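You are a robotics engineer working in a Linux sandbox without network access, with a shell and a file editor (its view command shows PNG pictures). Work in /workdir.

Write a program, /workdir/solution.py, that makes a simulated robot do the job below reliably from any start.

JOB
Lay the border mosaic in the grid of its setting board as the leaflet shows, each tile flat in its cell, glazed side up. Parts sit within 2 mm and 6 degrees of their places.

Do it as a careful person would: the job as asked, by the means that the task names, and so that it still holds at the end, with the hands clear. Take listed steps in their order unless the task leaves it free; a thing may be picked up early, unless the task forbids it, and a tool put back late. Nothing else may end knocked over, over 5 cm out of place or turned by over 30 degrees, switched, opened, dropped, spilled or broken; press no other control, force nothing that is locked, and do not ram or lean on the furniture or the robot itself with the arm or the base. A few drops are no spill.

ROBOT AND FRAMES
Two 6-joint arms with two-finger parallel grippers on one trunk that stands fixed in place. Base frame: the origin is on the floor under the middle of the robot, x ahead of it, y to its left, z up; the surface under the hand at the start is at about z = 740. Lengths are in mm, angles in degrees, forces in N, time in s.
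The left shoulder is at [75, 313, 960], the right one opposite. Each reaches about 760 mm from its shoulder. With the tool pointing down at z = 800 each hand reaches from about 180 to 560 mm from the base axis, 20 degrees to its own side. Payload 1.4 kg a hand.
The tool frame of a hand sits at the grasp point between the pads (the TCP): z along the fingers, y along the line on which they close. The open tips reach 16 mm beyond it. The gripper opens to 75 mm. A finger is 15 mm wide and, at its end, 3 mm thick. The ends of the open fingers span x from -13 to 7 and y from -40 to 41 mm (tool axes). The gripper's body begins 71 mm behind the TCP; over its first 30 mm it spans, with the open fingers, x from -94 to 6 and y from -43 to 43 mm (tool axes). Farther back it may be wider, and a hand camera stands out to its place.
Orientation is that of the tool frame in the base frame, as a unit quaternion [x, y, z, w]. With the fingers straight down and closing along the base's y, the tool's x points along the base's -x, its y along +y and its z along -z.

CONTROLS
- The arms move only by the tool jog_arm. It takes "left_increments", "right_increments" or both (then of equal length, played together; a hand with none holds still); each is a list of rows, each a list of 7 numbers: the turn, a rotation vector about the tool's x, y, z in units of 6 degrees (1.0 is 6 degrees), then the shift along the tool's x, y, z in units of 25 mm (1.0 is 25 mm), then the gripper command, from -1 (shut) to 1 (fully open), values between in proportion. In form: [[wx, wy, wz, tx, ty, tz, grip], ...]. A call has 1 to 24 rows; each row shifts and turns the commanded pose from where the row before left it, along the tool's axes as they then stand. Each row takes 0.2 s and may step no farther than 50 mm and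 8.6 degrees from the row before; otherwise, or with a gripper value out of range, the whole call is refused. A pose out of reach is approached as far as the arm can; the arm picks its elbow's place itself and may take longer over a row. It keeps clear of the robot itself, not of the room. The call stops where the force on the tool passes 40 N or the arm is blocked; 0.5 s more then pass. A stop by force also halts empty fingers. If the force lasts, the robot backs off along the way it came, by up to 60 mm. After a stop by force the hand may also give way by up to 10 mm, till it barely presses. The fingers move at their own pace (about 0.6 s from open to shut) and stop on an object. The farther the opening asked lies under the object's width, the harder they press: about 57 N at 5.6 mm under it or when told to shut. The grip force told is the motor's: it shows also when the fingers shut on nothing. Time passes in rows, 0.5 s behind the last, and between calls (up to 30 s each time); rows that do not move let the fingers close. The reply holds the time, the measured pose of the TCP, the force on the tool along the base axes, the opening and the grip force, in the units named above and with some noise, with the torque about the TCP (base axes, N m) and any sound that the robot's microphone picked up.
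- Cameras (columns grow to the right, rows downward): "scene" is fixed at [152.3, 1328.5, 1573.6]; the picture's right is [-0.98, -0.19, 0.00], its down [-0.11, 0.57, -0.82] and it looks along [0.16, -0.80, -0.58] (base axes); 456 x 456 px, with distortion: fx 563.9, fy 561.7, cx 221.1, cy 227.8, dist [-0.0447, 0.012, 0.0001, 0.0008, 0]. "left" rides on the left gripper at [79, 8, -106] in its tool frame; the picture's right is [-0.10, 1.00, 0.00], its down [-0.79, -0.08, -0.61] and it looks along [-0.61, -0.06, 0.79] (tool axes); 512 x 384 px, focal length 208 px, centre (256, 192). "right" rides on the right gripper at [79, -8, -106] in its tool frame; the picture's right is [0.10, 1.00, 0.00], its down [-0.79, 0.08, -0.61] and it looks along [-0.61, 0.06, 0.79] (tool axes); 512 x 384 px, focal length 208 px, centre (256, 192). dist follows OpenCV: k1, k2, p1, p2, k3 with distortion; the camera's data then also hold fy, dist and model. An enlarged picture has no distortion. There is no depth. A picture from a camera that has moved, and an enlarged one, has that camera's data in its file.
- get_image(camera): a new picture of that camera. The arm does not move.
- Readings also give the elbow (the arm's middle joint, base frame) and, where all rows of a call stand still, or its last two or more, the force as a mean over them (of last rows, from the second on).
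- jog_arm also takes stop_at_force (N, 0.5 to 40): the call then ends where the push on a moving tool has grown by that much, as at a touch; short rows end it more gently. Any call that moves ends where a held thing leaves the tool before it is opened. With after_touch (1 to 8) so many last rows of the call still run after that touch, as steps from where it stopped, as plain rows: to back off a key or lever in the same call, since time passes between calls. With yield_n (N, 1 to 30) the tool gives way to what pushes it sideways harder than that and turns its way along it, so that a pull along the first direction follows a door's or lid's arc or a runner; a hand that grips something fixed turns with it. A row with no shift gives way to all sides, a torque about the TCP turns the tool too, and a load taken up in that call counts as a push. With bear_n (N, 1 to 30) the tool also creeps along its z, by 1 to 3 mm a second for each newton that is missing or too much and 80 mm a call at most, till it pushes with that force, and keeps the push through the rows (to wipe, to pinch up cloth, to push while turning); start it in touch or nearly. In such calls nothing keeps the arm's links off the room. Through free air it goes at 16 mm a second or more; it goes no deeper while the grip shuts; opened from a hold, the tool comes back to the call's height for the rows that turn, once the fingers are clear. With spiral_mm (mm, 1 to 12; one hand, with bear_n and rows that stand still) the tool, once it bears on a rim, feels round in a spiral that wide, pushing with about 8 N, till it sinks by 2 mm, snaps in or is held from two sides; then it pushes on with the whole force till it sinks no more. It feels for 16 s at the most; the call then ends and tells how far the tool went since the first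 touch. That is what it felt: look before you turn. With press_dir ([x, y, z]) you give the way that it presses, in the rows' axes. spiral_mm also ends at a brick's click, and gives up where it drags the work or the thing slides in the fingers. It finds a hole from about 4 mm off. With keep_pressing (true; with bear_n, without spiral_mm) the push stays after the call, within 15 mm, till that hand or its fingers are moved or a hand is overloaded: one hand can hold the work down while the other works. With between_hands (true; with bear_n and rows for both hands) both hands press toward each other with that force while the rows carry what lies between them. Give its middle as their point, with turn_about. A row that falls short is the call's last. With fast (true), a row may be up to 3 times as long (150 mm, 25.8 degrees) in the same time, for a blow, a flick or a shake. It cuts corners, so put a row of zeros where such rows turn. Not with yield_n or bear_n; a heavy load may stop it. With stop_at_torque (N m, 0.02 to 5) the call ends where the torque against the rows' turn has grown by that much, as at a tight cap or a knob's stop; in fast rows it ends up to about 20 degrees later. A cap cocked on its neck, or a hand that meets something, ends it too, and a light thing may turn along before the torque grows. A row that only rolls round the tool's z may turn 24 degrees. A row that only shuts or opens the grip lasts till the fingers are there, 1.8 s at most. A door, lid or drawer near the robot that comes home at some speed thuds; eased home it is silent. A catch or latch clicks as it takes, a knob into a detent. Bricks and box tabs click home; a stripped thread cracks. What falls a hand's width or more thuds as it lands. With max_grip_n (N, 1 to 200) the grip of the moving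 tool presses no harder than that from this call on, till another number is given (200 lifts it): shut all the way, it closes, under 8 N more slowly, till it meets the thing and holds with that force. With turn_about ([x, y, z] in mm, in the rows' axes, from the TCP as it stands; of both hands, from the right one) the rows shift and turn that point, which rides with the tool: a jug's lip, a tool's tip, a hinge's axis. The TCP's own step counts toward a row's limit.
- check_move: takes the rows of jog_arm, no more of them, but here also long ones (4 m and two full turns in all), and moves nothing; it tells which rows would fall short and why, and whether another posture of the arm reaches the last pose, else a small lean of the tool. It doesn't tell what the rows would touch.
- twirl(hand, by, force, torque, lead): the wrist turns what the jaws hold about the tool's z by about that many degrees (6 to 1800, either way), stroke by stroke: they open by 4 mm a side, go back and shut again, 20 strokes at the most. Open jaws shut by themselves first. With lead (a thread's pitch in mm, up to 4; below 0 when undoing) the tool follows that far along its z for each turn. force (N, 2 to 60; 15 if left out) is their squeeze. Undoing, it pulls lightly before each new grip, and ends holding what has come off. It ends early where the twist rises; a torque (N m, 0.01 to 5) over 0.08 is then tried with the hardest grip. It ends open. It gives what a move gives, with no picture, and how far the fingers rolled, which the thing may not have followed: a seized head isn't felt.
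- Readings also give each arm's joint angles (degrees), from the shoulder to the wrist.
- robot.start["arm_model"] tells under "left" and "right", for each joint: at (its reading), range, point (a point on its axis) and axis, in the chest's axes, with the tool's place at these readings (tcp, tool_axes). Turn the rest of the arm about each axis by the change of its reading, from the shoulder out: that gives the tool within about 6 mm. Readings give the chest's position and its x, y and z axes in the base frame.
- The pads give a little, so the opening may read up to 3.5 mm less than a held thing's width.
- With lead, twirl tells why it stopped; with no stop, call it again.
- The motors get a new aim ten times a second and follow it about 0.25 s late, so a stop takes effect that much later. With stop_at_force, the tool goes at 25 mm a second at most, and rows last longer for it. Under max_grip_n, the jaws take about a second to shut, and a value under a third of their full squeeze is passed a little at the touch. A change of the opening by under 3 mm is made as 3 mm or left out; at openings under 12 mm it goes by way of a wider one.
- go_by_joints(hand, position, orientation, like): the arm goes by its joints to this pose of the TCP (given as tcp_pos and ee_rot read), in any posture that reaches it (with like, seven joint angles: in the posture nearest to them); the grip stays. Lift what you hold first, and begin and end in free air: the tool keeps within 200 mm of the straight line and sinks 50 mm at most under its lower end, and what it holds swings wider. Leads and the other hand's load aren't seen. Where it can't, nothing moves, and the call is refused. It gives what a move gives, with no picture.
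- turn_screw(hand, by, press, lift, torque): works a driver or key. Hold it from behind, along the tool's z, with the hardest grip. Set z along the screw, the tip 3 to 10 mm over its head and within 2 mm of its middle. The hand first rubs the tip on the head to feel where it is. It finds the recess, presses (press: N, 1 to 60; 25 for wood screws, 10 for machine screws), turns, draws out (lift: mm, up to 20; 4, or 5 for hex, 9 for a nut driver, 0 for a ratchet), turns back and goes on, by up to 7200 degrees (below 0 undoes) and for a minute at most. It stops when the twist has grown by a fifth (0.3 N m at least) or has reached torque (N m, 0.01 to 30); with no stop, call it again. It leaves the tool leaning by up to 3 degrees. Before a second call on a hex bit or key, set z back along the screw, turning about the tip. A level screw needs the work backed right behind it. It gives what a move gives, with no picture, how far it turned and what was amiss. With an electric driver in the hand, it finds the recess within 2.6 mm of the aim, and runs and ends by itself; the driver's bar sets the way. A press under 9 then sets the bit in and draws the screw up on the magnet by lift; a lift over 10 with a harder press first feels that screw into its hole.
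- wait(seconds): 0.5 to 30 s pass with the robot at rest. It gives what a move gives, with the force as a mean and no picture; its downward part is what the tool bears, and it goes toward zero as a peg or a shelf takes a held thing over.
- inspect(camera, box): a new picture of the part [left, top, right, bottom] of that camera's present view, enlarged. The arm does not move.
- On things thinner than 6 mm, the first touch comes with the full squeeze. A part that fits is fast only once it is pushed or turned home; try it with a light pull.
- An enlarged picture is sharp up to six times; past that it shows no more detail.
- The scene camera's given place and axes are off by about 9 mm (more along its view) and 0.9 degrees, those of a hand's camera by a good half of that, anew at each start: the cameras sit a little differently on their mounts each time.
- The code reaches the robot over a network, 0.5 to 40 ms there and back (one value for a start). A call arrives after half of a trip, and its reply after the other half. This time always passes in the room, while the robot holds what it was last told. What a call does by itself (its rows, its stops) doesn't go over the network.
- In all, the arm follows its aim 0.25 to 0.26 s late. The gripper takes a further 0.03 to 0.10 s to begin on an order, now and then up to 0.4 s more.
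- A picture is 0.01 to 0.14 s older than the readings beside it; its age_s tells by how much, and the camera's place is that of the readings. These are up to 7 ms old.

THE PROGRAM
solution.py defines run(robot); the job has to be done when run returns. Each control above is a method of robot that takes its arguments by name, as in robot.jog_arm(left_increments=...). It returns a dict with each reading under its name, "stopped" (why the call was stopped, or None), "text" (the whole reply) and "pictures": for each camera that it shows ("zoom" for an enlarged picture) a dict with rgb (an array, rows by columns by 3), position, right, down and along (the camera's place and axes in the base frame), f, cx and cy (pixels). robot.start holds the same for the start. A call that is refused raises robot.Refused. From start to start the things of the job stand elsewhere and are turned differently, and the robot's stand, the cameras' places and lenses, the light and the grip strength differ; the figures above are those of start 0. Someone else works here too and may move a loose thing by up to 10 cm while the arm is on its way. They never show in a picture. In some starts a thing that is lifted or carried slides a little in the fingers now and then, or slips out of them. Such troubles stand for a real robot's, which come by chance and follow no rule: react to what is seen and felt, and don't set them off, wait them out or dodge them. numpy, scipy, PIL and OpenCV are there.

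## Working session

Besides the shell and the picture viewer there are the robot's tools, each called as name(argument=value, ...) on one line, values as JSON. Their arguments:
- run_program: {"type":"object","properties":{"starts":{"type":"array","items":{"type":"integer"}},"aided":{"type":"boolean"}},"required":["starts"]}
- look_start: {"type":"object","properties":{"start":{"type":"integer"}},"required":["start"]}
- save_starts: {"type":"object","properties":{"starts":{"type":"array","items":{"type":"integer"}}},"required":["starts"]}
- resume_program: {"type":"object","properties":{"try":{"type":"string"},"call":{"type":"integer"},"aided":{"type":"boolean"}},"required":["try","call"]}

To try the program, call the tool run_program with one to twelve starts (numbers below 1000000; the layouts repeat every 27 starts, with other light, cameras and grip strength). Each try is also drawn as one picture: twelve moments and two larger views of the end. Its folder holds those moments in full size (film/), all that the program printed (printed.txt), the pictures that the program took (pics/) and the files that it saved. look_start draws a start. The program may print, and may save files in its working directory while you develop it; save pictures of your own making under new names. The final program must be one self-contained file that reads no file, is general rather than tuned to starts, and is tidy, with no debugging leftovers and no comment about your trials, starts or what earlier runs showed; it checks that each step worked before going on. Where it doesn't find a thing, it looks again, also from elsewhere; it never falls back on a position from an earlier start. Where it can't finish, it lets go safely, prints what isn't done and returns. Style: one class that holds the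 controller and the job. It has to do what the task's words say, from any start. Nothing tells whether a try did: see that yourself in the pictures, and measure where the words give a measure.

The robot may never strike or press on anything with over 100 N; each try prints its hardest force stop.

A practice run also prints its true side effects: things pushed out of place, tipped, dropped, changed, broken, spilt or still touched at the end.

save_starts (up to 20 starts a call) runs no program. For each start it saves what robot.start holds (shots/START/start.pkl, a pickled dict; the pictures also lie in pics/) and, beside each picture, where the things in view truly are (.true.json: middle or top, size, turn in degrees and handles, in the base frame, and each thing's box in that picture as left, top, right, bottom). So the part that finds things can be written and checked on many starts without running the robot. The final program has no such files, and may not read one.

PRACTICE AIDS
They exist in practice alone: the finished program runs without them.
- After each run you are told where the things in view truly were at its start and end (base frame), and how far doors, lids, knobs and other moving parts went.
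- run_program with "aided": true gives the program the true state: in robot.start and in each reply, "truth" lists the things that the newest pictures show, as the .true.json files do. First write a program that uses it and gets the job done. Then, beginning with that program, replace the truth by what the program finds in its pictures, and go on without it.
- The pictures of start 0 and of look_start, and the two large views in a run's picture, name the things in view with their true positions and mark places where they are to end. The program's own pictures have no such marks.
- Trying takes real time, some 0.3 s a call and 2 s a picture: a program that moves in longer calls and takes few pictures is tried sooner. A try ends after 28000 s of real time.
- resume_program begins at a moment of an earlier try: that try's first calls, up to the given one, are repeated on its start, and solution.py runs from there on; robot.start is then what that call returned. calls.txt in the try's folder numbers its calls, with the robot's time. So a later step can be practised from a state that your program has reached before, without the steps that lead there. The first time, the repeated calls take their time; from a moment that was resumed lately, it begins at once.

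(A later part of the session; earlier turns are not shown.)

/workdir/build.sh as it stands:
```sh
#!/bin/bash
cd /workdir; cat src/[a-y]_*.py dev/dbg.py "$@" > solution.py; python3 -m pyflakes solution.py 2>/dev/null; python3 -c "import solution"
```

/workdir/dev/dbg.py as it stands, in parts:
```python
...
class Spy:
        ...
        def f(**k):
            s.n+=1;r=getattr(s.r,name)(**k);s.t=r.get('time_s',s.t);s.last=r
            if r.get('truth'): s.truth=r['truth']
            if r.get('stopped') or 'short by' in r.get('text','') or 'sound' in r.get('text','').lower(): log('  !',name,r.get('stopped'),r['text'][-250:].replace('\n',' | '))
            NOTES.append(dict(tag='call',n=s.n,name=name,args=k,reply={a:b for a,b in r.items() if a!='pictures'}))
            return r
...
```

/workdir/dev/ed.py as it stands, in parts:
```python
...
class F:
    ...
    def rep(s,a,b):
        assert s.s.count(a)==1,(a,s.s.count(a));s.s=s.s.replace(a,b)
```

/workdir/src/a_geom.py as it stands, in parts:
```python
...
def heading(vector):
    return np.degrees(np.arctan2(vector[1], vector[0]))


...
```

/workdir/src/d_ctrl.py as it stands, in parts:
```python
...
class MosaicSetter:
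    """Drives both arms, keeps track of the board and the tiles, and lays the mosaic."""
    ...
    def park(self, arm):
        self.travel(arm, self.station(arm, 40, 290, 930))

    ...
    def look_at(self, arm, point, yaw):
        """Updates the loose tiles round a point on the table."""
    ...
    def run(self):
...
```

```bash
cd /workdir && sed -n 1,480p src/d_ctrl.py
```

```text
# ------------------------------------------------------------------------------------ the job

TABLE_Z = 740.0
MAP_SIZE, MAP_STEP = 300, 5.0
GRIP_FORCE, RUB_FORCE = 30, 4


class Trouble(Exception):
    """A step didn't work out."""


class Slip(Trouble):
    """A tile has left the fingers."""

    def __init__(self, kind, point):
        super().__init__(f"a {kind.name} slipped out of the fingers")
        self.kind, self.point = kind, point


class MosaicSetter:
    """Drives both arms, keeps track of the board and the tiles, and lays the mosaic."""

    def __init__(self, robot):
        self.robot = robot
        self.arms = [make_arm(robot.start, side) for side in ("left", "right")]
        self.layer = self.board = None
        self.hands, self.board_views = [], []
        self.cells = make_cells()
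        self.tiles, self.failed_picks = [], []
        self.bare = np.zeros((MAP_SIZE, MAP_SIZE), bool)
        self.relief = np.zeros((MAP_SIZE, MAP_SIZE))
        self.map, self.surveys, self.checked = None, 0, {}

    # -------------------------------------------------------------------------------- moving

    def take_readings(self, arm, reply):
        arm.read, arm.width = read_pose(reply, arm.side), reply[arm.side + "_width"]
        if arm.load and arm.width < arm.load.grasp.width - 6:
            lost, arm.load = arm.load, None
            raise Slip(lost.kind, tip_of(true_tool(arm)))

    def rest(self, arm):
        """Waits till the arm has stopped swaying."""
        for _ in range(6):
            if not arm.swaying:
                return
            before = arm.read
            self.take_readings(arm, self.robot.wait(seconds=0.5))
            arm.swaying = norm(to_vector(inv(before) @ arm.read) * [1, 1, 1, 3, 3, 3]) > 0.7

    def jog(self, arm, steps, **options):
        """Plays steps that are given in the tool's frame, and tells whether the arm could follow them."""
        for first in range(0, len(steps), 24):
            reply = self.robot.jog_arm(**rows_for(arm, steps[first:first + 24]), **options)
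            arm.swaying = True
            self.take_readings(arm, reply)
            if reply["stopped"]:
                self.take_readings(arm, self.robot.wait(seconds=1.5))
                raise Trouble(f"the {arm.side} hand was stopped: {reply['stopped']}")
            if "short by" in reply["text"]:
                return False
        return True

    def move(self, arm, *goals, stride=45, **options):
        return self.jog(arm, steps_through(arm, goals, stride, 8.4), **options)

    def settle(self, arm, goal, tolerance=0.5, tries=4):
        """Nudges the tool on until the fingertips are where they should be."""
        for _ in range(tries):
            error = to_vector(inv(true_tool(arm)) @ goal)
            if norm(tip_of(goal) - tip_of(true_tool(arm))) < tolerance and norm(error[3:]) < 0.7:
                return True
            self.move(arm, true_tool(arm) @ from_vector(0.75 * error))
        return False

    def set_opening(self, arm, opening, **options):
        arm.opening = opening
        self.jog(arm, [np.eye(4)], **options)

    def route(self, arm, goal):
        """Poses that lead the tool to a goal over board and tiles, and turn it only where there is room."""
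        def raised(tool):
            swing = (180 - slope(tool)) / 2 if arm.load else 0
            return shift(z=max(self.carry_z + swing - tip_of(tool)[2], 0)) @ tool

        def in_the_clear(tool):
            offset = tool[:2, 3] - arm.base[:2]
            x, y = arm.base[:2] + unit(offset) * np.clip(norm(offset), 280, 430)
            return pose(tool[:3, :3], [max(x, 290) if abs(y) < 540 else x, y, tool[2, 3]])

        start = true_tool(arm)
        way = [start, raised(start), in_the_clear(raised(start)), in_the_clear(raised(goal)), raised(goal), goal]
        step = to_vector(inv(way[1]) @ way[4])
        if norm(step[:3]) < 80 and norm(step[3:]) < 30:
            del way[2:4]
        return [b for a, b in zip(way, way[1:]) if b is goal or abs(b - a).max() > 0.01]

    def travel(self, arm, goal):
        for _ in range(2):
            if self.move(arm, *self.route(arm, goal)) or norm(to_vector(inv(true_tool(arm)) @ goal)) < 8:
                return
        raise Trouble(f"the {arm.side} arm fell short of its goal")

    def park(self, arm):
        self.travel(arm, self.station(arm, 40, 290, 930))

    def turn_to(self, arm):
        """Gets the other arm out of this arm's way."""
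        for other in self.arms:
            if other is not arm and norm(other.read[:3, 3] - self.station(other, 40, 290, 930)[:3, 3]) > 60:
                self.park(other)

    @property
    def table_z(self):
        return TABLE_Z if self.board is None else self.board[2, 3] - BOARD_THICKNESS

    @property
    def carry_z(self):
        return self.table_z + BOARD_THICKNESS + 32

    def station(self, arm, bearing, radius, z, lean=0):
        """A pose that faces away from the arm's foot; bearings count towards the arm's own side."""
        bearing *= np.sign(arm.base[1])
        return hand_pose([*apply(turn("z", bearing), [radius, 0, 0])[:2] + arm.base[:2], z], bearing, lean)

    # -------------------------------------------------------------------------------- looking

    def snap(self, arm, points=None):
        """A picture from the hand's camera, enlarged round some points in the room if these are given."""
        self.rest(arm)
        if points is None:
            picture = self.robot.get_image(camera=arm.side)["pictures"][arm.side]
        else:
            lens = self.robot.start["pictures"][arm.side]
            size = np.array(lens["rgb"].shape[1::-1])
            whole = Record(f=lens["f"], centre=np.array([lens["cx"], lens["cy"]]))
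            pixels = np.clip(project(whole, apply(inv(true_tool(arm) @ true_mount(arm)), points)), 0, size)
            half = size / 2 * np.clip((np.ptp(pixels, axis=0) / size).max(), 1 / 6, 0.9)
            middle = np.clip((pixels.min(0) + pixels.max(0)) / 2, half, size - half)
            box = np.r_[middle - half, middle + half].round().tolist()
            picture = self.robot.inspect(camera=arm.side, box=box)["pictures"]["zoom"]
        view = Record(arm=arm, rgb=picture["rgb"].astype(np.float32), f=picture["f"], width=arm.width,
                      centre=np.array([picture["cx"], picture["cy"]]), read=camera_pose(picture) @ inv(arm.mount))
        view.eye = true_tool(arm, view.read) @ true_mount(arm)
        view.blocked = gripper_mask(view, 2 if points is None else 0.5)
        return view

    def close_up(self, arm, kind, tile, margin):
        """An enlarged picture of a tile with a margin, without what reaches far behind the fingers."""
        self.rest(arm)
        rim = inset(kind.outline, -margin)
        points = apply(inv(true_tool(arm)) @ tile, np.r_[at_height(rim, 0), at_height(rim, kind.height)])
        return self.snap(arm, apply(true_tool(arm), np.maximum(points, [-25 - margin, -np.inf, -np.inf])))

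    def calibrate(self):
        """Fits the board's pose and the errors of joints and cameras to all views of the board."""
        def misses(x):
            self.board = shift(*x[:3]) @ turn("z", x[3])
            parts = [[(x[2] - TABLE_Z - BOARD_THICKNESS) / 3]]
            for arm, errors in zip(self.arms, x[4:].reshape(2, 12)):
                arm.errors = errors
                parts.append(errors / [1, 2, 2, 3, 3, 3, 4, 4, 4, 0.4, 0.4, 0.4])
                for point, ray in arm.finger_marks:
                    local = apply(inv(true_mount(arm)), point)
                    parts.append((local[:2] - ray * local[2]) / 0.1)
            for view, seen in self.board_views:
                tool = self.board @ inv(seen) @ inv(true_mount(view.arm))
                parts.append(to_vector(inv(true_tool(view.arm, view.read)) @ tool) / [1, 1, 0.6, 0.2, 0.2, 0.2])
            return np.concatenate(parts)

        guess = np.r_[self.board[:3, 3], heading(self.board[:, 0]), self.arms[0].errors, self.arms[1].errors]
        return misses(least_squares(misses, guess, max_nfev=15).x)

    def find_board(self):
        """Looks round with each hand until one of them has seen the whole grid."""
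        for bearings, arm in product([(-15, 35), (-55, 85)], self.arms):
            self.turn_to(arm)
            for bearing in bearings:
                self.travel(arm, self.station(arm, bearing, 300, 940, 5))
                if self.close_in_on_board(self.snap(arm)):
                    return
        raise Trouble("the setting board wasn't found")

    def close_in_on_board(self, view):
        z = TABLE_Z + BOARD_THICKNESS
        for lean in (0, 0, -15, -30, -40, 15):
            points = backproject(view, view.eye, grid_pixels(view), z)[:, :2]
            if len(points) < 150:
                return False
            middle, size, angle = cv2.minAreaRect(points.astype(np.float32))
            arm = min(self.arms, key=lambda arm: norm(arm.base[:2] - middle))
            bearing, distance = heading(middle - arm.base[:2]), norm(middle - arm.base[:2])
            yaw = bearing + (angle + 90 * (size[0] > size[1]) - bearing + 90) % 180 - 90
            goal = hand_pose([*middle, z], yaw, lean + max(distance - 350, 0) / 4) @ shift(15, 0, -165)
            if joint_room(arm, goal) < 0 or not self.clear_of_trunk(arm, goal):
                continue
            self.turn_to(arm)
            self.travel(arm, goal)
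            view = self.snap(arm)
            fit = find_grid(view, view.eye, z)
            if fit:
                self.layer = arm
                self.board = level(view.eye @ fit.pose, z)
                self.board_views.append((view, fit.pose))
                self.calibrate()
                return True
        return False

    def measure_fingers(self, arm, earlier):
        """Finds the open fingertips in the hand's camera; two pictures have to agree on them."""
        view = self.snap(arm, apply(true_tool(arm), [[0, -52, 10], [0, 52, 10]]))
        points = [np.array([5.3, side * (arm.width / 2 + 1.6), 14.7]) for side in (-1, 1)]
        pixels = [finger_apex(view, project(view, apply(inv(arm.mount), point)), 0.1 * view.f) for point in points]
        if all(pixel is not None for pixel in pixels):
            rays = (np.array(pixels) - view.centre) / view.f
            for other in earlier:
                if abs(rays - other).max() < 0.002:
                    arm.finger_marks = list(zip(points, (rays + other) / 2))
            earlier.append(rays)

    def learn_arm(self, arm, count):
        """Looks at the board in several postures, to learn how far the arm's readings are off."""
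        self.turn_to(arm)
        arm.opening = FULL_OPENING
        offset = self.board[:2, 3] - arm.base[:2]
        fingers, taken = [], 0
        for yaw, lean, aside, height in [(0, 15, 0, 110), (35, 5, 0, 90), (80, 0, -40, 60), (60, 25, 40, 80),
                                         (0, 0, 60, 50), (-40, 25, -50, 80), (-80, 0, 30, 60), (0, 0, -60, 50),
                                         (-20, 30, 0, 120), (20, 30, 0, 70)]:
            if taken >= count and arm.finger_marks:
                break
            for back in range(0, 400, 20):
                tip = self.board[:3, 3] + apply(turn("z", heading(offset)), [-back, aside, height + back / 5])
                facing = heading(offset) + yaw * max(1 - back / 400, 0)
                goal = hand_pose(tip + apply(turn("z", facing), [35 - lean, 0, 0]), facing, lean)
                if joint_room(arm, goal) > 8 and norm(tip_of(goal)[:2] - arm.base[:2]) < 480:
                    break
            if not self.can_look_from(arm, goal):
                continue
            self.travel(arm, goal)
            if not arm.finger_marks:
                self.measure_fingers(arm, fingers)
            view = self.snap(arm)
            fit = search_ribs(view, inv(view.eye) @ self.board, 10 if taken > 1 else 30)
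            if fit and fit.matched > 120 and fit.share > 0.6:
                self.board_views.append((view, fit.pose))
                self.calibrate()
                taken += 1
        if taken > 1 and arm.finger_marks:
            arm.table_colour = table_colour(view.rgb, gripper_mask(view, 0))
            self.hands.append(arm)

    # -------------------------------------------------------------------------------- the table

    def map_cells(self, points):
        return tuple(np.clip(apply(inv(self.map), points)[:, 1::-1] / MAP_STEP + 0.5, 0, MAP_SIZE - 1).astype(int).T)

    def board_pixels(self, view):
        rim = inset(rectangle(*BOARD), -3)
        rim = np.linspace(rim, np.roll(rim, 1, 0), 12).reshape(-1, 2)
        return silhouette(view, apply(self.board, np.r_[at_height(rim, 2), at_height(rim, -BOARD_THICKNESS)]))

    def observe(self, view):
        """Updates the loose tiles and the map of the table from a whole picture."""
        masks = classify(view, view.arm.table_colour)
        found = find_tiles(view, masks, self.board_pixels(view), self.table_z)
        self.tiles = [tile for tile in self.tiles if share_in_view(view, tile) < 1
                      or norm(tile.pose[:3, 3] - view.eye[:3, 3]) > min(1.1 * tile.range, 400)]
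        known = masks["table"].copy()
        for new in found:
            rim = inset(new.kind.outline, -6)
            known |= silhouette(view, apply(new.pose, np.r_[at_height(rim, 0), at_height(rim, new.kind.height)]))
            rivals = [tile for tile in self.tiles if overlap(tile, new) > 100
                      or tile.kind is new.kind and norm(tile.pose[:2, 3] - new.pose[:2, 3]) < 25]
            if all(tile.range > 1.05 * new.range or any(tile is other for other in found) for tile in rivals):
                self.tiles = [tile for tile in self.tiles if not any(tile is rival for rival in rivals)
                              or any(tile is other for other in found)] + [new]
        self.bare |= from_above(view, known, self.map, self.bare.shape, MAP_STEP) > 0.9
        self.raise_relief()
        note("observe", view=view, found=[(t.kind.name, t.pose, t.score, t.colour) for t in found])  # debug

    def raise_relief(self):
        """Whatever hides the table behind the board is taken for a steep slope, as the leaflet is."""
        bare = cv2.morphologyEx(self.bare.astype(np.uint8), cv2.MORPH_CLOSE, np.ones((13, 13)))
        first = MAP_SIZE // 2 + int((BOARD[1] / 2 + 15) / MAP_STEP)
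        columns = np.arange(first, MAP_SIZE)
        last_bare = np.maximum.accumulate(np.where(bare[:, first:], columns, 0), axis=1)
        self.relief[:, first:] = np.where(last_bare > 0, (columns - last_bare) * MAP_STEP * 1.8, 0)
        self.relief = cv2.dilate(self.relief, np.ones((7, 3)))

    def survey(self, enough):
        """Looks over the table with both hands until enough() holds; each survey looks from other places."""
        offset = (0, -20, 10, -10)[self.surveys % 4]
        near, far = (300 + 2 * offset, 940, 0), (430, 930, 22)
        self.surveys += 1
        for arm in sorted(self.hands, key=lambda arm: norm(arm.read[:2, 3] - self.board[:2, 3])):
            for bearing, ring in [(-45, near), (-45, far), (-5, far), (-5, near), (35, near), (35, far),
                                  (75, far), (75, near), (115, near), (115, far)]:
                goal = self.station(arm, bearing + offset, *ring)
                if enough():
                    return
                if norm(apply(goal, [0, 0, 220])[:2] - self.board[:2, 3]) < 680 and self.clear_of_trunk(arm, goal):
                    self.turn_to(arm)
                    arm.opening = FULL_OPENING
                    self.travel(arm, goal)
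                    self.observe(self.snap(arm))

    def clearance(self, points, margin, but=None):
        """The least height of points over what lies under them or within margin of that."""
        floor = self.table_z + self.relief[self.map_cells(points)]
        things = [(rectangle(*BOARD), self.board, 0), (rectangle(*GRID), self.board, RIB_HEIGHT)]
        things += [(cell.kind.outline, self.board @ cell.tile, cell.kind.height)
                   for cell in self.cells if cell.tile is not None and cell is not but]
        things += [(tile.kind.outline, tile.pose, tile.kind.height) for tile in self.tiles if tile is not but]
        for outline, frame, height in things:
            if norm(frame[:2, 3] - points[0, :2]) < 150 + abs(outline).max():
                floor = np.where(outside(outline, frame, points) < margin, np.maximum(floor, frame[2, 3] + height), floor)
        in_trunk = (points[:, 0] < 165) & (abs(points[:, 1]) < 430) & (points[:, 2] > 820) & (points[:, 2] < 915)
        return -100 if in_trunk.any() else (points[:, 2] - floor).min()

    # -------------------------------------------------------------------------------- planning

    def nearest_hand(self, point):
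        return min(self.hands, key=lambda arm: norm(point - arm.base))

    def clear_of_trunk(self, arm, tool):
        """Whether the arm can come to a pose without meeting the robot's body; near it, the robot is asked."""
        x, y, _ = apply(tool, arm.wrist)
        if x > 285 or abs(y) > 580:
            return True
        key = (arm.side, *tool.round(2).ravel())
        if key not in self.checked and (x > 185 or abs(y) > 460 or tool[2, 3] > 850):
            deeper = shift(-3, 0, -3) @ tool
            reply = self.robot.check_move(**rows_for(arm, steps_through(arm, self.route(arm, deeper), 150, 30)[:24]))
            self.checked[key] = "body" not in reply["text"]
        return self.checked.get(key, False)

    def reaches(self, arm, tool):
        """Whether the arm's joints let it work in this pose and come to it from above."""
        return joint_room(arm, tool) > 5 and joint_room(arm, shift(z=self.carry_z - tip_of(tool)[2]) @ tool) > 2

    def can_look_from(self, arm, tool):
        return (joint_room(arm, tool) > 4 and self.clearance(apply(tool, gripper_points(FULL_OPENING)), 5) > 5
                and self.clear_of_trunk(arm, tool))

    def can_pick(self, arm, place, grasp, tile):
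        tool = place @ grasp.pose
        return (self.reaches(arm, tool) and self.clearance(apply(tool, grasp.opened), 4, tile) > 2
                and self.clear_of_trunk(arm, tool))

    def ways_to_lay(self, kind):
        """For each grasp, the free cells in which the fingers have room to let go of the tile."""
        ways = []
        for grasp, cell, angle in product(GRASPS[kind.name], self.cells, kind.turns):
            if cell.kind is kind and cell.tile is None and grasp.lean <= 20:
                target = cell.pose @ turn("z", angle)
                tool = self.board @ target @ grasp.pose
                if self.reaches(self.layer, tool) and self.clearance(apply(tool, grasp.loosened), 1.5) > -6:
                    ways.append(Record(grasp=grasp, cell=cell, target=target, tool=tool))
        return ways

    def best_way(self, place, tile, ways):
        """The best of these ways for a tile that lies at this place."""
        if norm(place[:2, 3] - self.layer.base[:2]) > 620:
            return None
        return next((way for way in ways if self.can_pick(self.layer, place, way.grasp, tile)
                     and self.clear_of_trunk(self.layer, way.tool)), None)

    def room(self, points, but):
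        """How far points on the table are from its edges, from the board and from all loose tiles but one."""
        bare = cv2.morphologyEx(self.bare.astype(np.uint8), cv2.MORPH_CLOSE, np.ones((3, 3)))
        gap = np.minimum(cv2.distanceTransform(bare, cv2.DIST_L2, 5)[self.map_cells(points)] * MAP_STEP - 8,
                         outside(rectangle(*BOARD), self.board, points) - 8)
        for other in self.tiles:
            if other is not but:
                gap = np.minimum(gap, outside(other.kind.outline, other.pose, points))
        return gap

    def free_spots(self, tile):
        """Places on the bare table with room for this tile and the fingers, and well within the layer's reach."""
        steps = np.arange(0, MAP_SIZE * MAP_STEP, 20)
        spots = apply(self.map, at_height(np.array(list(product(steps, steps))), 0))
        distance = norm(spots[:, :2] - self.layer.base[:2], axis=1)
        roomy = self.room(spots, tile) > min(tile.kind.radius, 45) + 15
        return spots[roomy & (distance > 220) & (distance < 490) & ((spots[:, 0] > 260) | (abs(spots[:, 1]) > 540))]

    def plan_ferry(self, tile, ways):
        """An arm, a grasp and a place to put a tile down at, from where it can be laid."""
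        spots = self.free_spots(tile)
        effort = norm(spots - tile.pose[:3, 3], axis=1) + np.maximum(norm(spots - self.layer.base, axis=1) - 460, 0) * 2
        spots = spots[np.argsort(effort)][::2][:40]
        picks = [(arm, grasp) for grasp, arm in product(GRASPS[tile.kind.name], self.hands)
                 if grasp.height < 4 and self.can_pick(arm, tile.pose, grasp, tile)]
        places = [shift(*spot[:2], self.table_z) @ turn("z", heading(tile.pose[:, 0]) + angle) for spot, angle
                  in product(spots, (0, 30, -30, 60, -60, 90, -90, 120, -120, 150, -150, 180))]
        if not picks or not places:
            return None
        gaps = self.room(np.concatenate([apply(place, tile.kind.rim) for place in places]), tile)
        places = [place for place, gap in zip(places, gaps.reshape(len(places), -1)) if gap.min() > 15]
        upright = [way for way in ways if way.grasp.cost < ways[0].grasp.cost + 1]
        for choice, (arm, grasp), place in product((upright, ways), picks[:6], places):
            if self.can_pick(arm, place, grasp, tile) and all(
                    self.best_way(place @ turn("z", error), tile, choice) for error in (-8, 8)):
                return arm, grasp, place
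        return None

    def plan_drag(self, tile):
        """An arm, a pose with its fingertips on a tile, and a stroke that draws it into reach and into the clear."""
        point = apply(tile.pose, [0, 0, tile.kind.height])
        arm = self.nearest_hand(point)

        def cost(stroke):
            path = apply(tile.pose, tile.kind.rim) + np.linspace(0.2, 1, 9)[:, None, None] * stroke
            gaps = self.room(path.reshape(-1, 3), tile).reshape(9, -1).min(1)
            return (max(abs(norm((point + stroke - arm.base)[:2]) - 370) - 90, 0) + 0.2 * norm(stroke)
                    + 2 * np.maximum(3 - gaps, 0).sum() + 2 * max(20 - gaps[-1], 0))

        strokes = sorted((apply(turn("z", angle), [length, 0, 0]) for angle, length
                          in product(range(0, 360, 15), (40, 75, 110, 150))), key=cost)
        points = gripper_points(0)
        for stroke, lean, roll in product(strokes[:20], (0, 20, -20, 35, -35, 45, -45, 50, 55, 60), (90, -90)):
            tool = hand_pose(point, heading(point - arm.base), lean) @ turn("z", roll)
            path = [shift(*share * stroke) @ tool for share in np.linspace(0, 1, 5)]
            if all(self.reaches(arm, step) and self.clearance(apply(step, points), 3, tile) > 2
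                   for step in path) and all(self.clear_of_trunk(arm, step) for step in path[::2]):
                return arm, tool, stroke
        raise Trouble(f"a {tile.kind.name} is out of reach")

    # -------------------------------------------------------------------------------- handling

    def look_at(self, arm, point, yaw):
        """Updates the loose tiles round a point on the table."""
        bearing = heading(point - arm.base)
        for lean, facing in product((0, 10, -15, 20, -30, 30, 40, 50), (yaw, bearing)):
            goal = hand_pose(point, facing, lean) @ shift(-12, 0, -120)
            if self.can_look_from(arm, goal):
                self.turn_to(arm)
                arm.opening = FULL_OPENING
                self.travel(arm, goal)
                self.observe(self.snap(arm))
                return

    def approach(self, arm, tile, hover):
        """Brings the tool to a pose that is given in a loose tile's frame, and finds the tile's exact place."""
        self.turn_to(arm)
        for _ in range(4):
            self.travel(arm, tile.pose @ hover)
            view = self.close_up(arm, tile.kind, tile.pose, 18)
            masks = classify(view, arm.table_colour)
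            evidence = ((view.blocked == 0) & ~self.board_pixels(view)) * np.where(masks["table"], -1.0, 1.0)
            match = match_tile(view, evidence, masks[tile.kind.colour], tile.kind, tile.pose[:3, 3], 18)
            log("   match", match.pose[:2, 3] - tile.pose[:2, 3], float(match.score), float(match.colour))  # debug
            note("match", view=view, kind=tile.kind, pose=match.pose)  # debug
            if match.score < 0.55:
                break
            tile.pose = min((match.pose @ turn("z", angle) for angle in tile.kind.turns),
                            key=lambda option: norm(to_vector(inv(tile.pose) @ option)[3:]))
            if norm(tip_of(tile.pose @ hover)[:2] - tip_of(true_tool(arm))[:2]) < 7:
                return
        raise Trouble(f"the {tile.kind.name} isn't where it was")

    def locate(self, arm, tile):
        """Measures a loose tile's pose from close by."""
        view = self.close_up(arm, tile.kind, tile.pose, 6)
        depth = apply(inv(tile.pose), view.eye[:3, 3])
        spread = np.r_[np.diag([1.2, 1.2, 0.3, 0.3, 0.3, 2.5]), [[*(2.5 * depth / depth[2]), 0, 0, 0]]]
        fit = fit_tile([view], tile.kind, tile.pose, spread)
        note("locate", view=view, kind=tile.kind, prior=tile.pose, fit=fit.pose, table=self.table_z)  # debug
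        log("   locate", to_vector(inv(tile.pose) @ fit.pose), fit.score)  # debug
        if fit.score < 0.25:
            raise Trouble(f"the {tile.kind.name} doesn't lie as it should")
        tile.pose = level(fit.pose, fit.pose[2, 3])

    def pick(self, arm, tile, grasp):
        """Takes a loose tile by its sides."""
        above = shift(z=tile.kind.height + 9 - grasp.height)
        self.failed_picks.append(tile.pose[:3, 3])
        arm.opening = grasp.opening
        self.approach(arm, tile, above @ grasp.pose)
```

```bash
cd /workdir && sed -n '481,$p' src/d_ctrl.py
```

```text
        self.locate(arm, tile)
        goal = tile.pose @ grasp.pose
        self.move(arm, above @ goal, goal, stride=8)
        self.settle(arm, goal, 0.8)
        if norm(tip_of(goal) - tip_of(true_tool(arm))) > 2.5:
            raise Trouble(f"the fingers didn't get down beside the {tile.kind.name}")
        self.set_opening(arm, 0, max_grip_n=GRIP_FORCE)
        log("   gripped", arm.width, "of", float(grasp.width), to_vector(inv(goal) @ true_tool(arm)))  # debug
        if not -4 < arm.width - grasp.width < 1.5:
            self.let_go(arm, grasp.opening)
            raise Trouble(f"the {tile.kind.name} wasn't gripped by its sides")
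        self.failed_picks.pop()
        self.tiles = [other for other in self.tiles if other is not tile]
        miss = apply(inv(true_tool(arm)), goal[:3, 3]) * [1, 0, 1]
        arm.load = Record(kind=tile.kind, grasp=grasp, origin=tile.pose, pose=shift(*miss) @ inv(grasp.pose))

    def let_go(self, arm, opening):
        arm.load = None
        self.set_opening(arm, opening)
        self.move(arm, shift(z=20) @ true_tool(arm), stride=10)

    def put_down(self, arm, place):
        """Sets the held tile on the table."""
        load = arm.load
        goal = shift(z=1) @ place @ load.grasp.pose
        self.travel(arm, shift(z=10) @ goal)
        self.move(arm, goal, stride=4)
        self.let_go(arm, min(load.grasp.width + 10, FULL_OPENING))
        self.tiles.append(Record(kind=load.kind, pose=place, range=np.inf))

    def rub(self, arm, stroke, stride):
        """Sets the shut fingertips down on what lies just under them and draws it along."""
        options = dict(bear_n=RUB_FORCE, press_dir=(-true_tool(arm)[2, :3]).tolist(), keep_pressing=True)
        for _ in range(4):
            before = arm.read[2, 3]
            self.jog(arm, [np.eye(4)] * 8, **options)
            log("   touch", tip_of(true_tool(arm)), SPY.last[arm.side + "_contact_force"])  # debug
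            if abs(before - arm.read[2, 3]) < 0.5:
                break
        goal = tip_of(true_tool(arm)) + stroke
        for _ in range(5):
            left = (goal - tip_of(true_tool(arm))) * [1, 1, 0]
            if left @ unit(stroke) < 0.5 * stride:
                break
            steps = steps_through(arm, [shift(*left + 2 * unit(left)) @ true_tool(arm)], stride, 8)
            self.jog(arm, [np.eye(4)] * 2 + steps, **options)
            log("   rub to", tip_of(true_tool(arm)), SPY.last[arm.side + "_contact_force"])  # debug
        self.move(arm, shift(z=20) @ true_tool(arm), stride=10)
        log("   lifted", tip_of(true_tool(arm)))  # debug

    def drag(self, tile):
        """Draws a tile that can't be gripped over the table."""
        self.failed_picks.append(tile.pose[:3, 3])
        arm, tool, stroke = self.plan_drag(tile)
        log("DRAG", arm.side, 180 - slope(tool), stroke)  # debug
        touch = inv(tile.pose) @ tool
        arm.opening = 0
        self.approach(arm, tile, shift(z=25) @ touch)
        self.move(arm, shift(z=6) @ tile.pose @ touch, stride=10)
        self.rub(arm, stroke, 6)
        tile.pose, tile.range = shift(*stroke) @ tile.pose, np.inf

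    # -------------------------------------------------------------------------------- laying

    def neighbours(self, cell):
        return [(other.kind, other.tile) for other in self.cells if other.tile is not None and other is not cell]

    def register(self, cell, tile):
        """Where the board is as the hand's camera sees it round a cell; tile is its tile's pose in the room."""
        arm = self.layer
        view = self.snap(arm, apply(level(true_tool(arm), self.board[2, 3]) @ shift(25), at_height(rectangle(130, 130), 0)))
        seen = inv(view.eye) @ self.board
        visible = sample(view.blocked, project(view, apply(seen, RIB_POINTS))) == 0
        for (kind, place), side in product(self.neighbours(cell) + [(cell.kind, inv(self.board) @ tile)], (-0.7, 0.7)):
            flank = RIB_POINTS + side * np.cross(RIB_DIRECTIONS, [0, 0, 1]) + [0, 0, 1]
            visible &= ~hidden_by(kind, place, inv(seen)[:3, 3], flank)
        ribs = fit_ribs(view, seen, [2, 2, 1.5, 0.35, 0.35, 0.5], (4, 3, 2, 1, 1), visible, cell.pose[:3, 3])
        note("register", view=view, kind=cell.kind, tile=tile, board=self.board, ribs=ribs and ribs.pose, cell=cell.pose, visible=visible, laid=[(k.name, t) for k, t in self.neighbours(cell)])  # debug
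        if not ribs or ribs.matched < 15:
            raise Trouble("the ribs of the grid weren't seen")
        log("   ribs", ribs.matched, float(ribs.share), to_vector(inv(seen @ cell.pose) @ ribs.pose @ cell.pose), np.sqrt(np.diag(ribs.covariance))[[0, 1, 2, 5]])  # debug
        return view.eye @ ribs.pose

    def measure_load(self, arm):
        """Finds how the tile sits in the fingers; the pads leave it free to slide and to pitch."""
        load = arm.load
        view = self.close_up(arm, load.kind, true_tool(arm) @ load.pose, 5)
        view.eye = true_mount(arm)
        for slide in (1, 3):
            spread = likely_errors(load.pose, np.eye(4), [slide, 0.4, slide, 1.0, 2 * slide, 0.8])
            fit = fit_tile([view], load.kind, load.pose, spread)
            note("load", view=view, kind=load.kind, prior=load.pose, spread=spread, fit=fit.pose, score=fit.score)  # debug
            log("   load", to_vector(fit.pose @ inv(load.pose) @ shift(*load.pose[:3, 3]))[:3] - load.pose[:3, 3], to_vector(fit.pose @ inv(load.pose))[3:], fit.score)  # debug
            if fit.score > 0.4:
                load.pose = fit.pose
                return
        raise Trouble(f"the {load.kind.name} sits askew in the fingers")

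    def misalignment(self, way, board, height=None):
        """How far the held tile is beside its cell, and how far under the height from which it is let go."""
        arm, kind = self.layer, way.cell.kind
        tile = inv(board @ way.target) @ true_tool(arm) @ arm.load.pose
        centred = self.board @ way.target @ shift(z=tile[2, 3]) @ inv(level(tile, tile[2, 3])) @ tile
        fingers = self.clearance(apply(centred @ inv(arm.load.pose), way.grasp.loosened), 1.2, way.cell)
        lowest = apply(tile, kind.rings[0])[:, 2].min()
        rise = max(RIB_HEIGHT + 1.3 - lowest, 1.3 - fingers) if height is None else height - lowest
        return Record(tile=tile, aside=overhang(kind, tile), rise=rise)

    def line_up(self, way, board, tolerance, tries, height=None):
        """Nudges the held tile until it is level over its cell, and as low as ribs and neighbours allow."""
        arm = self.layer
        for attempt in range(tries):
            off = self.misalignment(way, board, height)
            if off.aside < tolerance and -1.5 < off.rise < 0.6 and slope(off.tile) * way.cell.kind.radius < 60:
                break
            tool = true_tool(arm)
            goal = board @ way.target @ shift(z=off.tile[2, 3] + off.rise) @ inv(arm.load.pose)
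            self.move(arm, tool @ from_vector((1.0 if abs(off.rise) > 2 else 0.75) * to_vector(inv(tool) @ goal)), stride=5)
        log("      line up", attempt, to_vector(off.tile), float(off.aside), float(off.rise))  # debug

    def lay(self, tile, way):
        """Takes a tile to its cell and lets it go just over the ribs."""
        arm, cell = self.layer, way.cell
        self.pick(arm, tile, way.grasp)
        self.travel(arm, self.board @ way.target @ shift(z=20) @ inv(arm.load.pose))
        self.measure_load(arm)
        board = self.register(cell, true_tool(arm) @ arm.load.pose)
        self.line_up(way, board, 0.9, 3, 16)
        for attempt in range(12):
            self.line_up(way, board, 0.3, 8)
            board = self.register(cell, true_tool(arm) @ arm.load.pose)
            if self.ready(way, board, attempt) or attempt % 3 == 2:
                self.measure_load(arm)
                if self.ready(way, board, attempt):
                    break
        else:
            raise Trouble(f"the {cell.kind.name} couldn't be lined up with its cell")
        log("   RELEASE", attempt, to_vector(self.misalignment(way, board).tile))  # debug
        self.let_go(arm, way.grasp.width + 6)
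        cell.tile = way.target

    def ready(self, way, board, attempt):
        off = self.misalignment(way, board)
        return off.aside < 0.45 + 0.04 * attempt and -2 < off.rise < 1

    def view_cell(self, cell):
        """Enlarged pictures of a cell from two sides, with the camera's poses in the board's frame."""
        arm, views = self.layer, []
        point = apply(self.board @ cell.pose, [0, 0, 28])
        yaw = heading(-true_tool(arm)[:, 0])
        for turns in ((0, 45, -45, 90, -90, 180), (90, -90, 70, -70, 110, -110, 50, -50)):
            options = (hand_pose(point, yaw + angle, lean) for lean, angle in product((0, 15, -15, 30), turns))
            goal = next((goal for goal in options if self.can_look_from(arm, goal)), None)
            if goal is not None:
                arm.opening, yaw = FULL_OPENING, heading(-goal[:, 0])
                self.travel(arm, goal)
                cell.board = self.register(cell, self.board @ cell.tile)
                views.append(self.close_up(arm, cell.kind, cell.board @ cell.tile, 9))
                views[-1].eye = inv(cell.board) @ views[-1].eye
        return views

    def examine(self, cell):
        """Measures how the tile at a cell lies, and whether it is down in its cell."""
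        def best_of(priors):
            return max((fit_tile(views, cell.kind, prior, np.diag(spread), self.neighbours(cell), RIB_HEIGHT)
                        for prior, spread in priors), key=lambda fit: fit.score)

        views, target = self.view_cell(cell), nearest_target(cell)
        wide = [2.5, 2.5, 2, 4, 4, 4]
        fit = best_of([(target, [0.4, 0.4, 0.6, 0.6, 0.6, 0.8]), (target @ shift(z=1.5), [1.2, 1.2, 1.5, 3, 3, 2]),
                       (cell.tile, wide)])
        if fit.score < 0.42:
            fit = best_of([(fit.pose, wide)] + [(cell.tile @ shift(x, y, z), wide) for x, y, z
                                                in product((-10, -5, 0, 5, 10), (-10, -5, 0, 5, 10), (3, 9))])
        note("examine", views=views, kind=cell.kind, prior=cell.tile, fit=fit.pose, cell=cell.pose, laid=[(k.name, t) for k, t in self.neighbours(cell)])  # debug
        log("LAID", cell.kind.name, to_vector(inv(target) @ fit.pose), apply(fit.pose, cell.kind.rings[0])[:, 2], fit.score)  # debug
        cell.tile = fit.pose
        cell.seated = apply(fit.pose, cell.kind.rings[0])[:, 2].max() < 1.6 and overhang(cell.kind, inv(target) @ fit.pose) < 1.6

    def seat(self, cell):
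        """Rubs a tile that has come to rest on a rib towards its cell."""
        arm, corners = self.layer, cell.kind.rings[0]
        errors = (apply(nearest_target(cell), corners) - apply(cell.tile, corners)) * [1, 1, 0]
        weights = norm(errors, axis=1) ** 4
        spot, stroke = 0.6 * weights @ corners / weights.sum(), weights @ errors / weights.sum()
        point = apply(cell.board @ cell.tile, spot + [0, 0, cell.kind.height])
        arm.opening = 0
        self.travel(arm, hand_pose(point + [0, 0, 4], heading(-true_tool(arm)[:, 0])))
        log("   SEAT", spot, stroke)  # debug
        self.rub(arm, cell.board[:3, :3] @ (stroke + unit(stroke)), 1.0)

    # -------------------------------------------------------------------------------- the whole

    def loose(self, kind):
        return [tile for tile in self.tiles if tile.kind is kind]

    def fetch(self, kind):
        """Lays a tile of this kind, or else brings one to where it can be laid from."""
        def failures(tile):
            return sum(norm(tile.pose[:3, 3] - place) < 20 for place in self.failed_picks)

        def effort(tile):
            way = self.best_way(tile.pose, tile, ways)
            distance = norm(tile.pose[:3, 3] - self.nearest_hand(tile.pose[:3, 3]).base)
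            return (way.grasp.cost if way else 30) + distance / 200 + 10 * failures(tile)

        ways = self.ways_to_lay(kind)
        if not self.loose(kind):
            self.survey(lambda: self.loose(kind))
        if not self.loose(kind):
            raise Trouble(f"no {kind.name} was found")
        tile = min(self.loose(kind), key=effort)
        way, point = self.best_way(tile.pose, tile, ways), tile.pose[:3, 3]
        arm = self.layer if way else self.nearest_hand(point)
        self.look_at(arm, point, heading(-(tile.pose @ way.grasp.pose)[:, 0] if way else point - arm.base))
        tile = min(self.loose(kind), key=lambda tile: norm(tile.pose[:3, 3] - point), default=None)
        if tile is None or norm(tile.pose[:3, 3] - point) > 130:
            return
        if failures(tile) > 1:
            return self.drag(tile)
        way = self.best_way(tile.pose, tile, ways)
        log("TILE", kind.name, to_vector(tile.pose)[[0, 1, 5]], "moved", tile.pose[:2, 3] - point[:2], way and (way.grasp.height, way.grasp.lean, round(way.grasp.width)))  # debug
        if way:
            return self.lay(tile, way)
        plan = self.plan_ferry(tile, ways)
        if not plan:
            return self.drag(tile)
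        arm, grasp, place = plan
        log("FERRY", arm.side, grasp.lean, to_vector(place)[[0, 1, 5]])  # debug
        self.pick(arm, tile, grasp)
        self.put_down(arm, place)

    def advance(self, kind):
        """Does the next thing that brings the cells of this kind nearer to being done."""
        self.checked = {}
        cell = next((cell for cell in self.cells if cell.tile is not None and not cell.seated), None)
        if cell is None:
            return self.fetch(kind)
        self.turn_to(self.layer)
        self.examine(cell)
        if not cell.seated:
            self.seat(cell)

    def make_safe(self):
        """Puts a held tile back where it was, and lifts the hands."""
        for arm in self.arms:
            if arm.load:
                self.put_down(arm, arm.load.origin)
            if tip_of(true_tool(arm))[2] < self.carry_z - 5:
                self.move(arm, shift(z=self.carry_z - tip_of(true_tool(arm))[2]) @ true_tool(arm), stride=15)

    def prepare(self):
        self.find_board()
        away = heading(self.board[:, 1] * np.sign(self.board[:2, 1] @ (self.board[:2, 3] - self.layer.base[:2])))
        self.map = shift(*self.board[:2, 3], self.table_z) @ turn("z", away) @ shift(*[-MAP_SIZE * MAP_STEP / 2] * 2)
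        self.learn_arm(self.layer, 8)
        if not self.hands:
            raise Trouble(f"the {self.layer.side} hand's camera couldn't be calibrated")
        self.learn_arm(next(arm for arm in self.arms if arm is not self.layer), 4)
        log("calibrated", self.arms[0].errors, self.arms[1].errors, to_vector(self.board))  # debug
        self.survey(lambda: all(len(self.loose(kind)) >= len(places) for kind, places in STEPS))
        log("survey", [len(self.loose(kind)) for kind in KINDS])  # debug
        note("map", bare=self.bare.copy(), relief=self.relief.copy(), map=self.map, board=self.board, tiles=[(t.kind.name, t.pose) for t in self.tiles], errors=[a.errors for a in self.arms])  # debug

    def lay_all(self):
        """Works through the leaflet's steps in their order."""
        for kind in KINDS:
            cells = [cell for cell in self.cells if cell.kind is kind]
            for _ in range(12 + 7 * len(cells)):
                if all(cell.seated for cell in cells):
                    break
                try:
                    self.advance(kind)
                except Slip as slip:
                    log("SLIP", slip, slip.point)  # debug
                    self.make_safe()
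                    self.look_at(self.nearest_hand(slip.point), np.r_[slip.point[:2], self.table_z], 0)
                except Trouble as trouble:
                    log("TROUBLE", trouble)  # debug
                    self.make_safe()
            if not all(cell.seated for cell in cells):
                raise Trouble(f"not every {kind.name} could be laid")

    def run(self):
        try:
            self.prepare()
            self.lay_all()
            print("The mosaic is laid: every tile was seen to be down in its cell.")
        except Trouble as trouble:
            missing = [cell.kind.name for cell in self.cells if not cell.seated]
            print(f"Not done, as {trouble}. Still to be laid: {', '.join(missing)}.")
            self.make_safe()
        for arm in self.arms:
            self.park(arm)
```

```bash
cd /workdir && cat dev/full.py dev/dbg.py dev/lib.py dev/ed.py dev/e16.py dev/e15.py; ls runs shots | head -80
```

```text
def main(robot):
    m=MosaicSetter(robot)
    try: m.run()
    finally:
        txt='\n'.join(LINES)
        print({k:txt.count(k) for k in ('TILE','FERRY','DRAG','RELEASE','SEAT','TROUBLE','SLIP')})
    m.look_at(m.layer,m.board[:3,3]+[0,0,20],heading(m.board[:,1]*np.sign(m.board[:2,1]@(m.board[:2,3]-m.layer.base[:2]))))
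    m.park(m.layer)

import pickle, time, builtins
np.set_printoptions(precision=2,suppress=True,linewidth=200)
NOTES=[];TRUTH={}
class Spy:
    def __init__(s,r): s.r=r;s.start=r.start;s.Refused=r.Refused;s.n=0;s.t=0;s.last=None;s.truth=r.start.get('truth')
    def __getattr__(s,name):
        def f(**k):
            s.n+=1;r=getattr(s.r,name)(**k);s.t=r.get('time_s',s.t);s.last=r
            if r.get('truth'): s.truth=r['truth']
            if r.get('stopped') or 'short by' in r.get('text','') or 'sound' in r.get('text','').lower(): log('  !',name,r.get('stopped'),r['text'][-250:].replace('\n',' | '))
            NOTES.append(dict(tag='call',n=s.n,name=name,args=k,reply={a:b for a,b in r.items() if a!='pictures'}))
            return r
        return f
SPY=None;LINES=[]
def log(*a):
    LINES.append(f'{SPY.n:4d} {SPY.t:6.1f} '+' '.join(f'{x:.2f}' if isinstance(x,float) else str(x) for x in a))
def _pack(b):
    if isinstance(b,Record) and hasattr(b,'rgb'): return dict(n=b.n,side=b.arm.side,f=b.f,centre=b.centre,read=b.read,width=b.width,errors=b.arm.errors.copy(),eye=b.eye)
    if isinstance(b,Record) and hasattr(b,'rings'): return b.name
    if isinstance(b,list): return [_pack(x) for x in b]
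    return b
def note(tag,**k): NOTES.append(dict(tag=tag,n=SPY.n,**{a:_pack(b) for a,b in k.items()}))
_snap=MosaicSetter.snap
def snap(self,*a,**k):
    v=_snap(self,*a,**k);v.n=SPY.n;return v
MosaicSetter.snap=snap
def run(robot):
    global SPY
    SPY=Spy(robot);t=time.time();c=time.process_time()
    try: main(SPY)
    except Exception:
        import traceback;log(traceback.format_exc());print(traceback.format_exc()[-600:])
    finally:
        st={a:b for a,b in robot.start.items() if a!='pictures'};st['pictures']={a:{k:v for k,v in b.items() if k!='rgb'} for a,b in robot.start['pictures'].items()}
        pickle.dump(dict(start=st,notes=NOTES),open('notes.pkl','wb'));open('log.txt','w').write('\n'.join(LINES)+'\n')
        print('calls',SPY.n,'sim',SPY.t,'real',round(time.time()-t),'cpu',round(time.process_time()-c))
import glob,pickle,json,time,sys
for f in sorted(glob.glob('/workdir/src/[a-c]_*.py')): exec(compile(open(f).read(),f,'exec'))
np.set_printoptions(precision=2,suppress=True,linewidth=200)
def mkview(c): return Record(rgb=c['rgb'].astype(np.float32),f=c['f'],centre=np.array([c['cx'],c['cy']]),read=camera_pose(c))
from PIL import Image
class Run:
    def __init__(s,name):
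        s.dir=glob.glob(f'/workdir/runs/{name}')[0];d=pickle.load(open(s.dir+'/notes.pkl','rb'));s.start=d['start'];s.notes=d['notes']
        fs=sorted([f for f in glob.glob(s.dir+'/pics/*.png') if not f.split('/')[-1].startswith('000')],key=lambda f:int(f.split('/')[-1].split('_')[0]))
        s.file=dict(zip([x['n'] for x in s.notes if x['tag']=='call' and x['name'] in('get_image','inspect')],fs))
        s.arms={k:make_arm(s.start,k) for k in('left','right')}
    def get(s,*tags): return [x for x in s.notes if x['tag'] in tags]
    def view(s,x):
        d=x['view'] if 'view' in x else x
        v=Record(**d,rgb=np.array(Image.open(s.file[d['n']]).convert('RGB')).astype(np.float32),arm=s.arms[d['side']]);v.arm.errors=v.errors;v.blocked=gripper_mask(v,.5 if v.f>210 else 2);return v
def bright(rgb,k=1):
    im=(255*(np.clip(rgb,0,255)/255)**.7).astype(np.uint8)
    return im if k==1 else cv2.resize(im,None,fx=k,fy=k,interpolation=cv2.INTER_CUBIC if k>1 else cv2.INTER_AREA)
def grid(ims,cols,out='/workdir/pics/z.png'):
    h=max(i.shape[0] for i in ims);w=max(i.shape[1] for i in ims);W=np.zeros((h*((len(ims)+cols-1)//cols),w*cols,3),np.uint8)
    for k,i in enumerate(ims): W[k//cols*h:k//cols*h+i.shape[0],k%cols*w:k%cols*w+i.shape[1]]=i
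    Image.fromarray(W).save(out)
def label(im,t,y=14): cv2.putText(im,str(t),(3,y),0,.5,(255,255,0),1,cv2.LINE_AA);return im
def draw_tile(im,v,kind,seen,k=1,col=(255,0,0)):
    P,D,H=tile_edges(kind,v,seen)
    for p,d,h in zip(P,D,H):
        a,b=(project(v,apply(seen,[p-d*h*.5,p+d*h*.5]))*k-.5)*16
        cv2.line(im,tuple(int(x) for x in a),tuple(int(x) for x in b),col,1,cv2.LINE_AA,4)
    return im
PAL=dict(table=(0,110,0),board=(120,100,100),rib=(255,100,0),white=(255,255,255),yellow=(255,255,0),blue=(0,80,255),grey=(0,255,255),black=(0,0,0))
def paint(m):
    im=np.full(m['table'].shape+(3,),(255,0,255),np.uint8)
    for k in m: im[m[k]]=PAL.get(k,(150,75,0))
    return im
K={k.name:k for k in KINDS}
import re
class F:
    def __init__(s,p): s.p=p;s.s=open(p).read()
    def __enter__(s): return s
    def __exit__(s,t,*a):
        if t is None: open(s.p,'w').write(s.s)
    def swap(s,name,new):
        m=re.search(r'^    def %s\(.*?(?=^    def |^    @property|^    # ---|\Z)'%name,s.s,re.S|re.M);assert m,name
        s.s=s.s[:m.start()]+(new.strip('\n')+'\n\n' if new.strip() else '')+s.s[m.end():]
    def func(s,name,new):
        m=re.search(r'^def %s\(.*?(?=^def |^[A-Z#]|\Z)'%name,s.s,re.S|re.M);assert m,name
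        s.s=s.s[:m.start()]+(new.strip('\n')+'\n\n\n' if new.strip() else '')+s.s[m.end():]
    def rep(s,a,b):
        assert s.s.count(a)==1,(a,s.s.count(a));s.s=s.s.replace(a,b)
def main(robot):
    m=MosaicSetter(robot);m.find_board();m.map=np.eye(4);m.learn_arm(m.layer,8);arm=m.layer
    m.travel(arm,m.station(arm,40,300,850))
    log('board',to_vector(m.board))
    for c in m.cells:
        p=(m.board@c.pose)[:3,3]
        if norm(p[:2]-[165,430])>95: continue
        log(c.kind.name,p)
        for g in GRASPS[c.kind.name]:
            if g.lean or g.height>4 or (c.kind is not PENCIL and g.cost>3.51): continue
            for a in c.kind.turns[:1]:
                base=m.board@c.pose@turn('z',a)@g.pose;s=''
                for lean in (-50,-40,-30,-20,-10,0,10,20,30,40,50):
                    tool=base@shift(z=16)@turn('y',lean)@shift(z=-16)
                    if not m.reaches(arm,tool): s+=' j ';continue
                    P=apply(tool,g.loosened);cam=((P[:, 0] < 165) & (abs(P[:, 1]) < 430) & (P[:, 2] > 820) & (P[:, 2] < 915)).any()
                    r=robot.r.check_move(**rows_for(arm, steps_through(arm, m.route(arm, tool), 150, 30)[:24]))['text']
                    s+=('c' if cam else ' ')+('b' if 'body' in r else 'j' if 'short' in r else 'O')+' '
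                log('   yaw %4.0f'%heading(-base[:,0]),'roll %4.0f'%inverse(arm,base)[5],tip_of(base)[:2].round(),s)
    v=m.snap(arm)
def main(robot):
    m=MosaicSetter(robot);m.prepare()
    out=[f"board {to_vector(m.board)[[0,1,5]].round()} {m.layer.side} views {len(m.board_views)} n {[len(m.loose(k)) for k in KINDS]}"]
    for kind in KINDS:
        ways=m.ways_to_lay(kind);s=''
        for t in m.loose(kind):
            try:
                w=m.best_way(t.pose,t,ways)
                if w: s+='L'
                elif m.plan_ferry(t,ways): s+='F'
                else: m.plan_drag(t);s+='D'
            except Trouble as e: s+=f'X{t.pose[:2,3].round()}'
        s+=':'
        for c in m.cells:
            if c.kind is kind:
                w=next((w for w in ways if w.cell is c and m.clear_of_trunk(m.layer,w.tool)),None)
                s+=f'{w.grasp.cost:.0f},' if w else 'NONE,'
        for c in m.cells:
            if c.kind is kind: c.tile=c.pose
        m.tiles=[t for t in m.tiles if t.kind is not kind]
        out.append(s)
    log(*out);print(*out)
runs:
002_start1
003_start0
004_start0
005_start0
006_start0
006_start1
006_start4
007_start4
008_start4
009_start0
009_start12
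009_start2
009_start7
010_start0
010_start5
011_start0
011_start9
012_start0
012_start4
013_start4
014_start0
015_start10
015_start4
016_start1
016_start10
016_start12
016_start2
016_start3
016_start5
017_start10
017_start11
017_start13
017_start6
017_start7
017_start8
018_start10

shots:
0
1
10
11
12
13
2
3
4
5
6
7
8
9
```

View /workdir/start0/pics/000_scene.png

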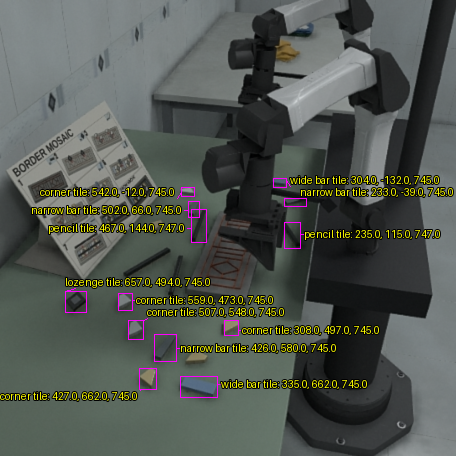

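```bash
cd /workdir && python3 - <<'E'
exec(open('dev/ed.py').read())
with F('src/d_ctrl.py') as f:
    f.rep('''            if cell.kind is kind and cell.tile is None and grasp.lean <= 20:
                target''','''            under_trunk = (self.board @ cell.pose)[0, 3] < 200
            if cell.kind is kind and cell.tile is None and (grasp.lean <= 20 or under_trunk):
                target''')
E
cat > dev/full.py <<'E'
def main(robot):
    m=MosaicSetter(robot)
    try: m.run()
    finally:
        txt='\n'.join(LINES)
        print({k:txt.count(k) for k in ('TILE','FERRY','DRAG','RELEASE','SEAT','TROUBLE','SLIP')})
    if m.board is not None:
        m.look_at(m.layer,m.board[:3,3]+[0,0,20],heading(m.board[:,1]*np.sign(m.board[:2,1]@(m.board[:2,3]-m.layer.base[:2]))))
        m.park(m.layer)
E
./build.sh dev/full.py
```

```text
(no output)
```

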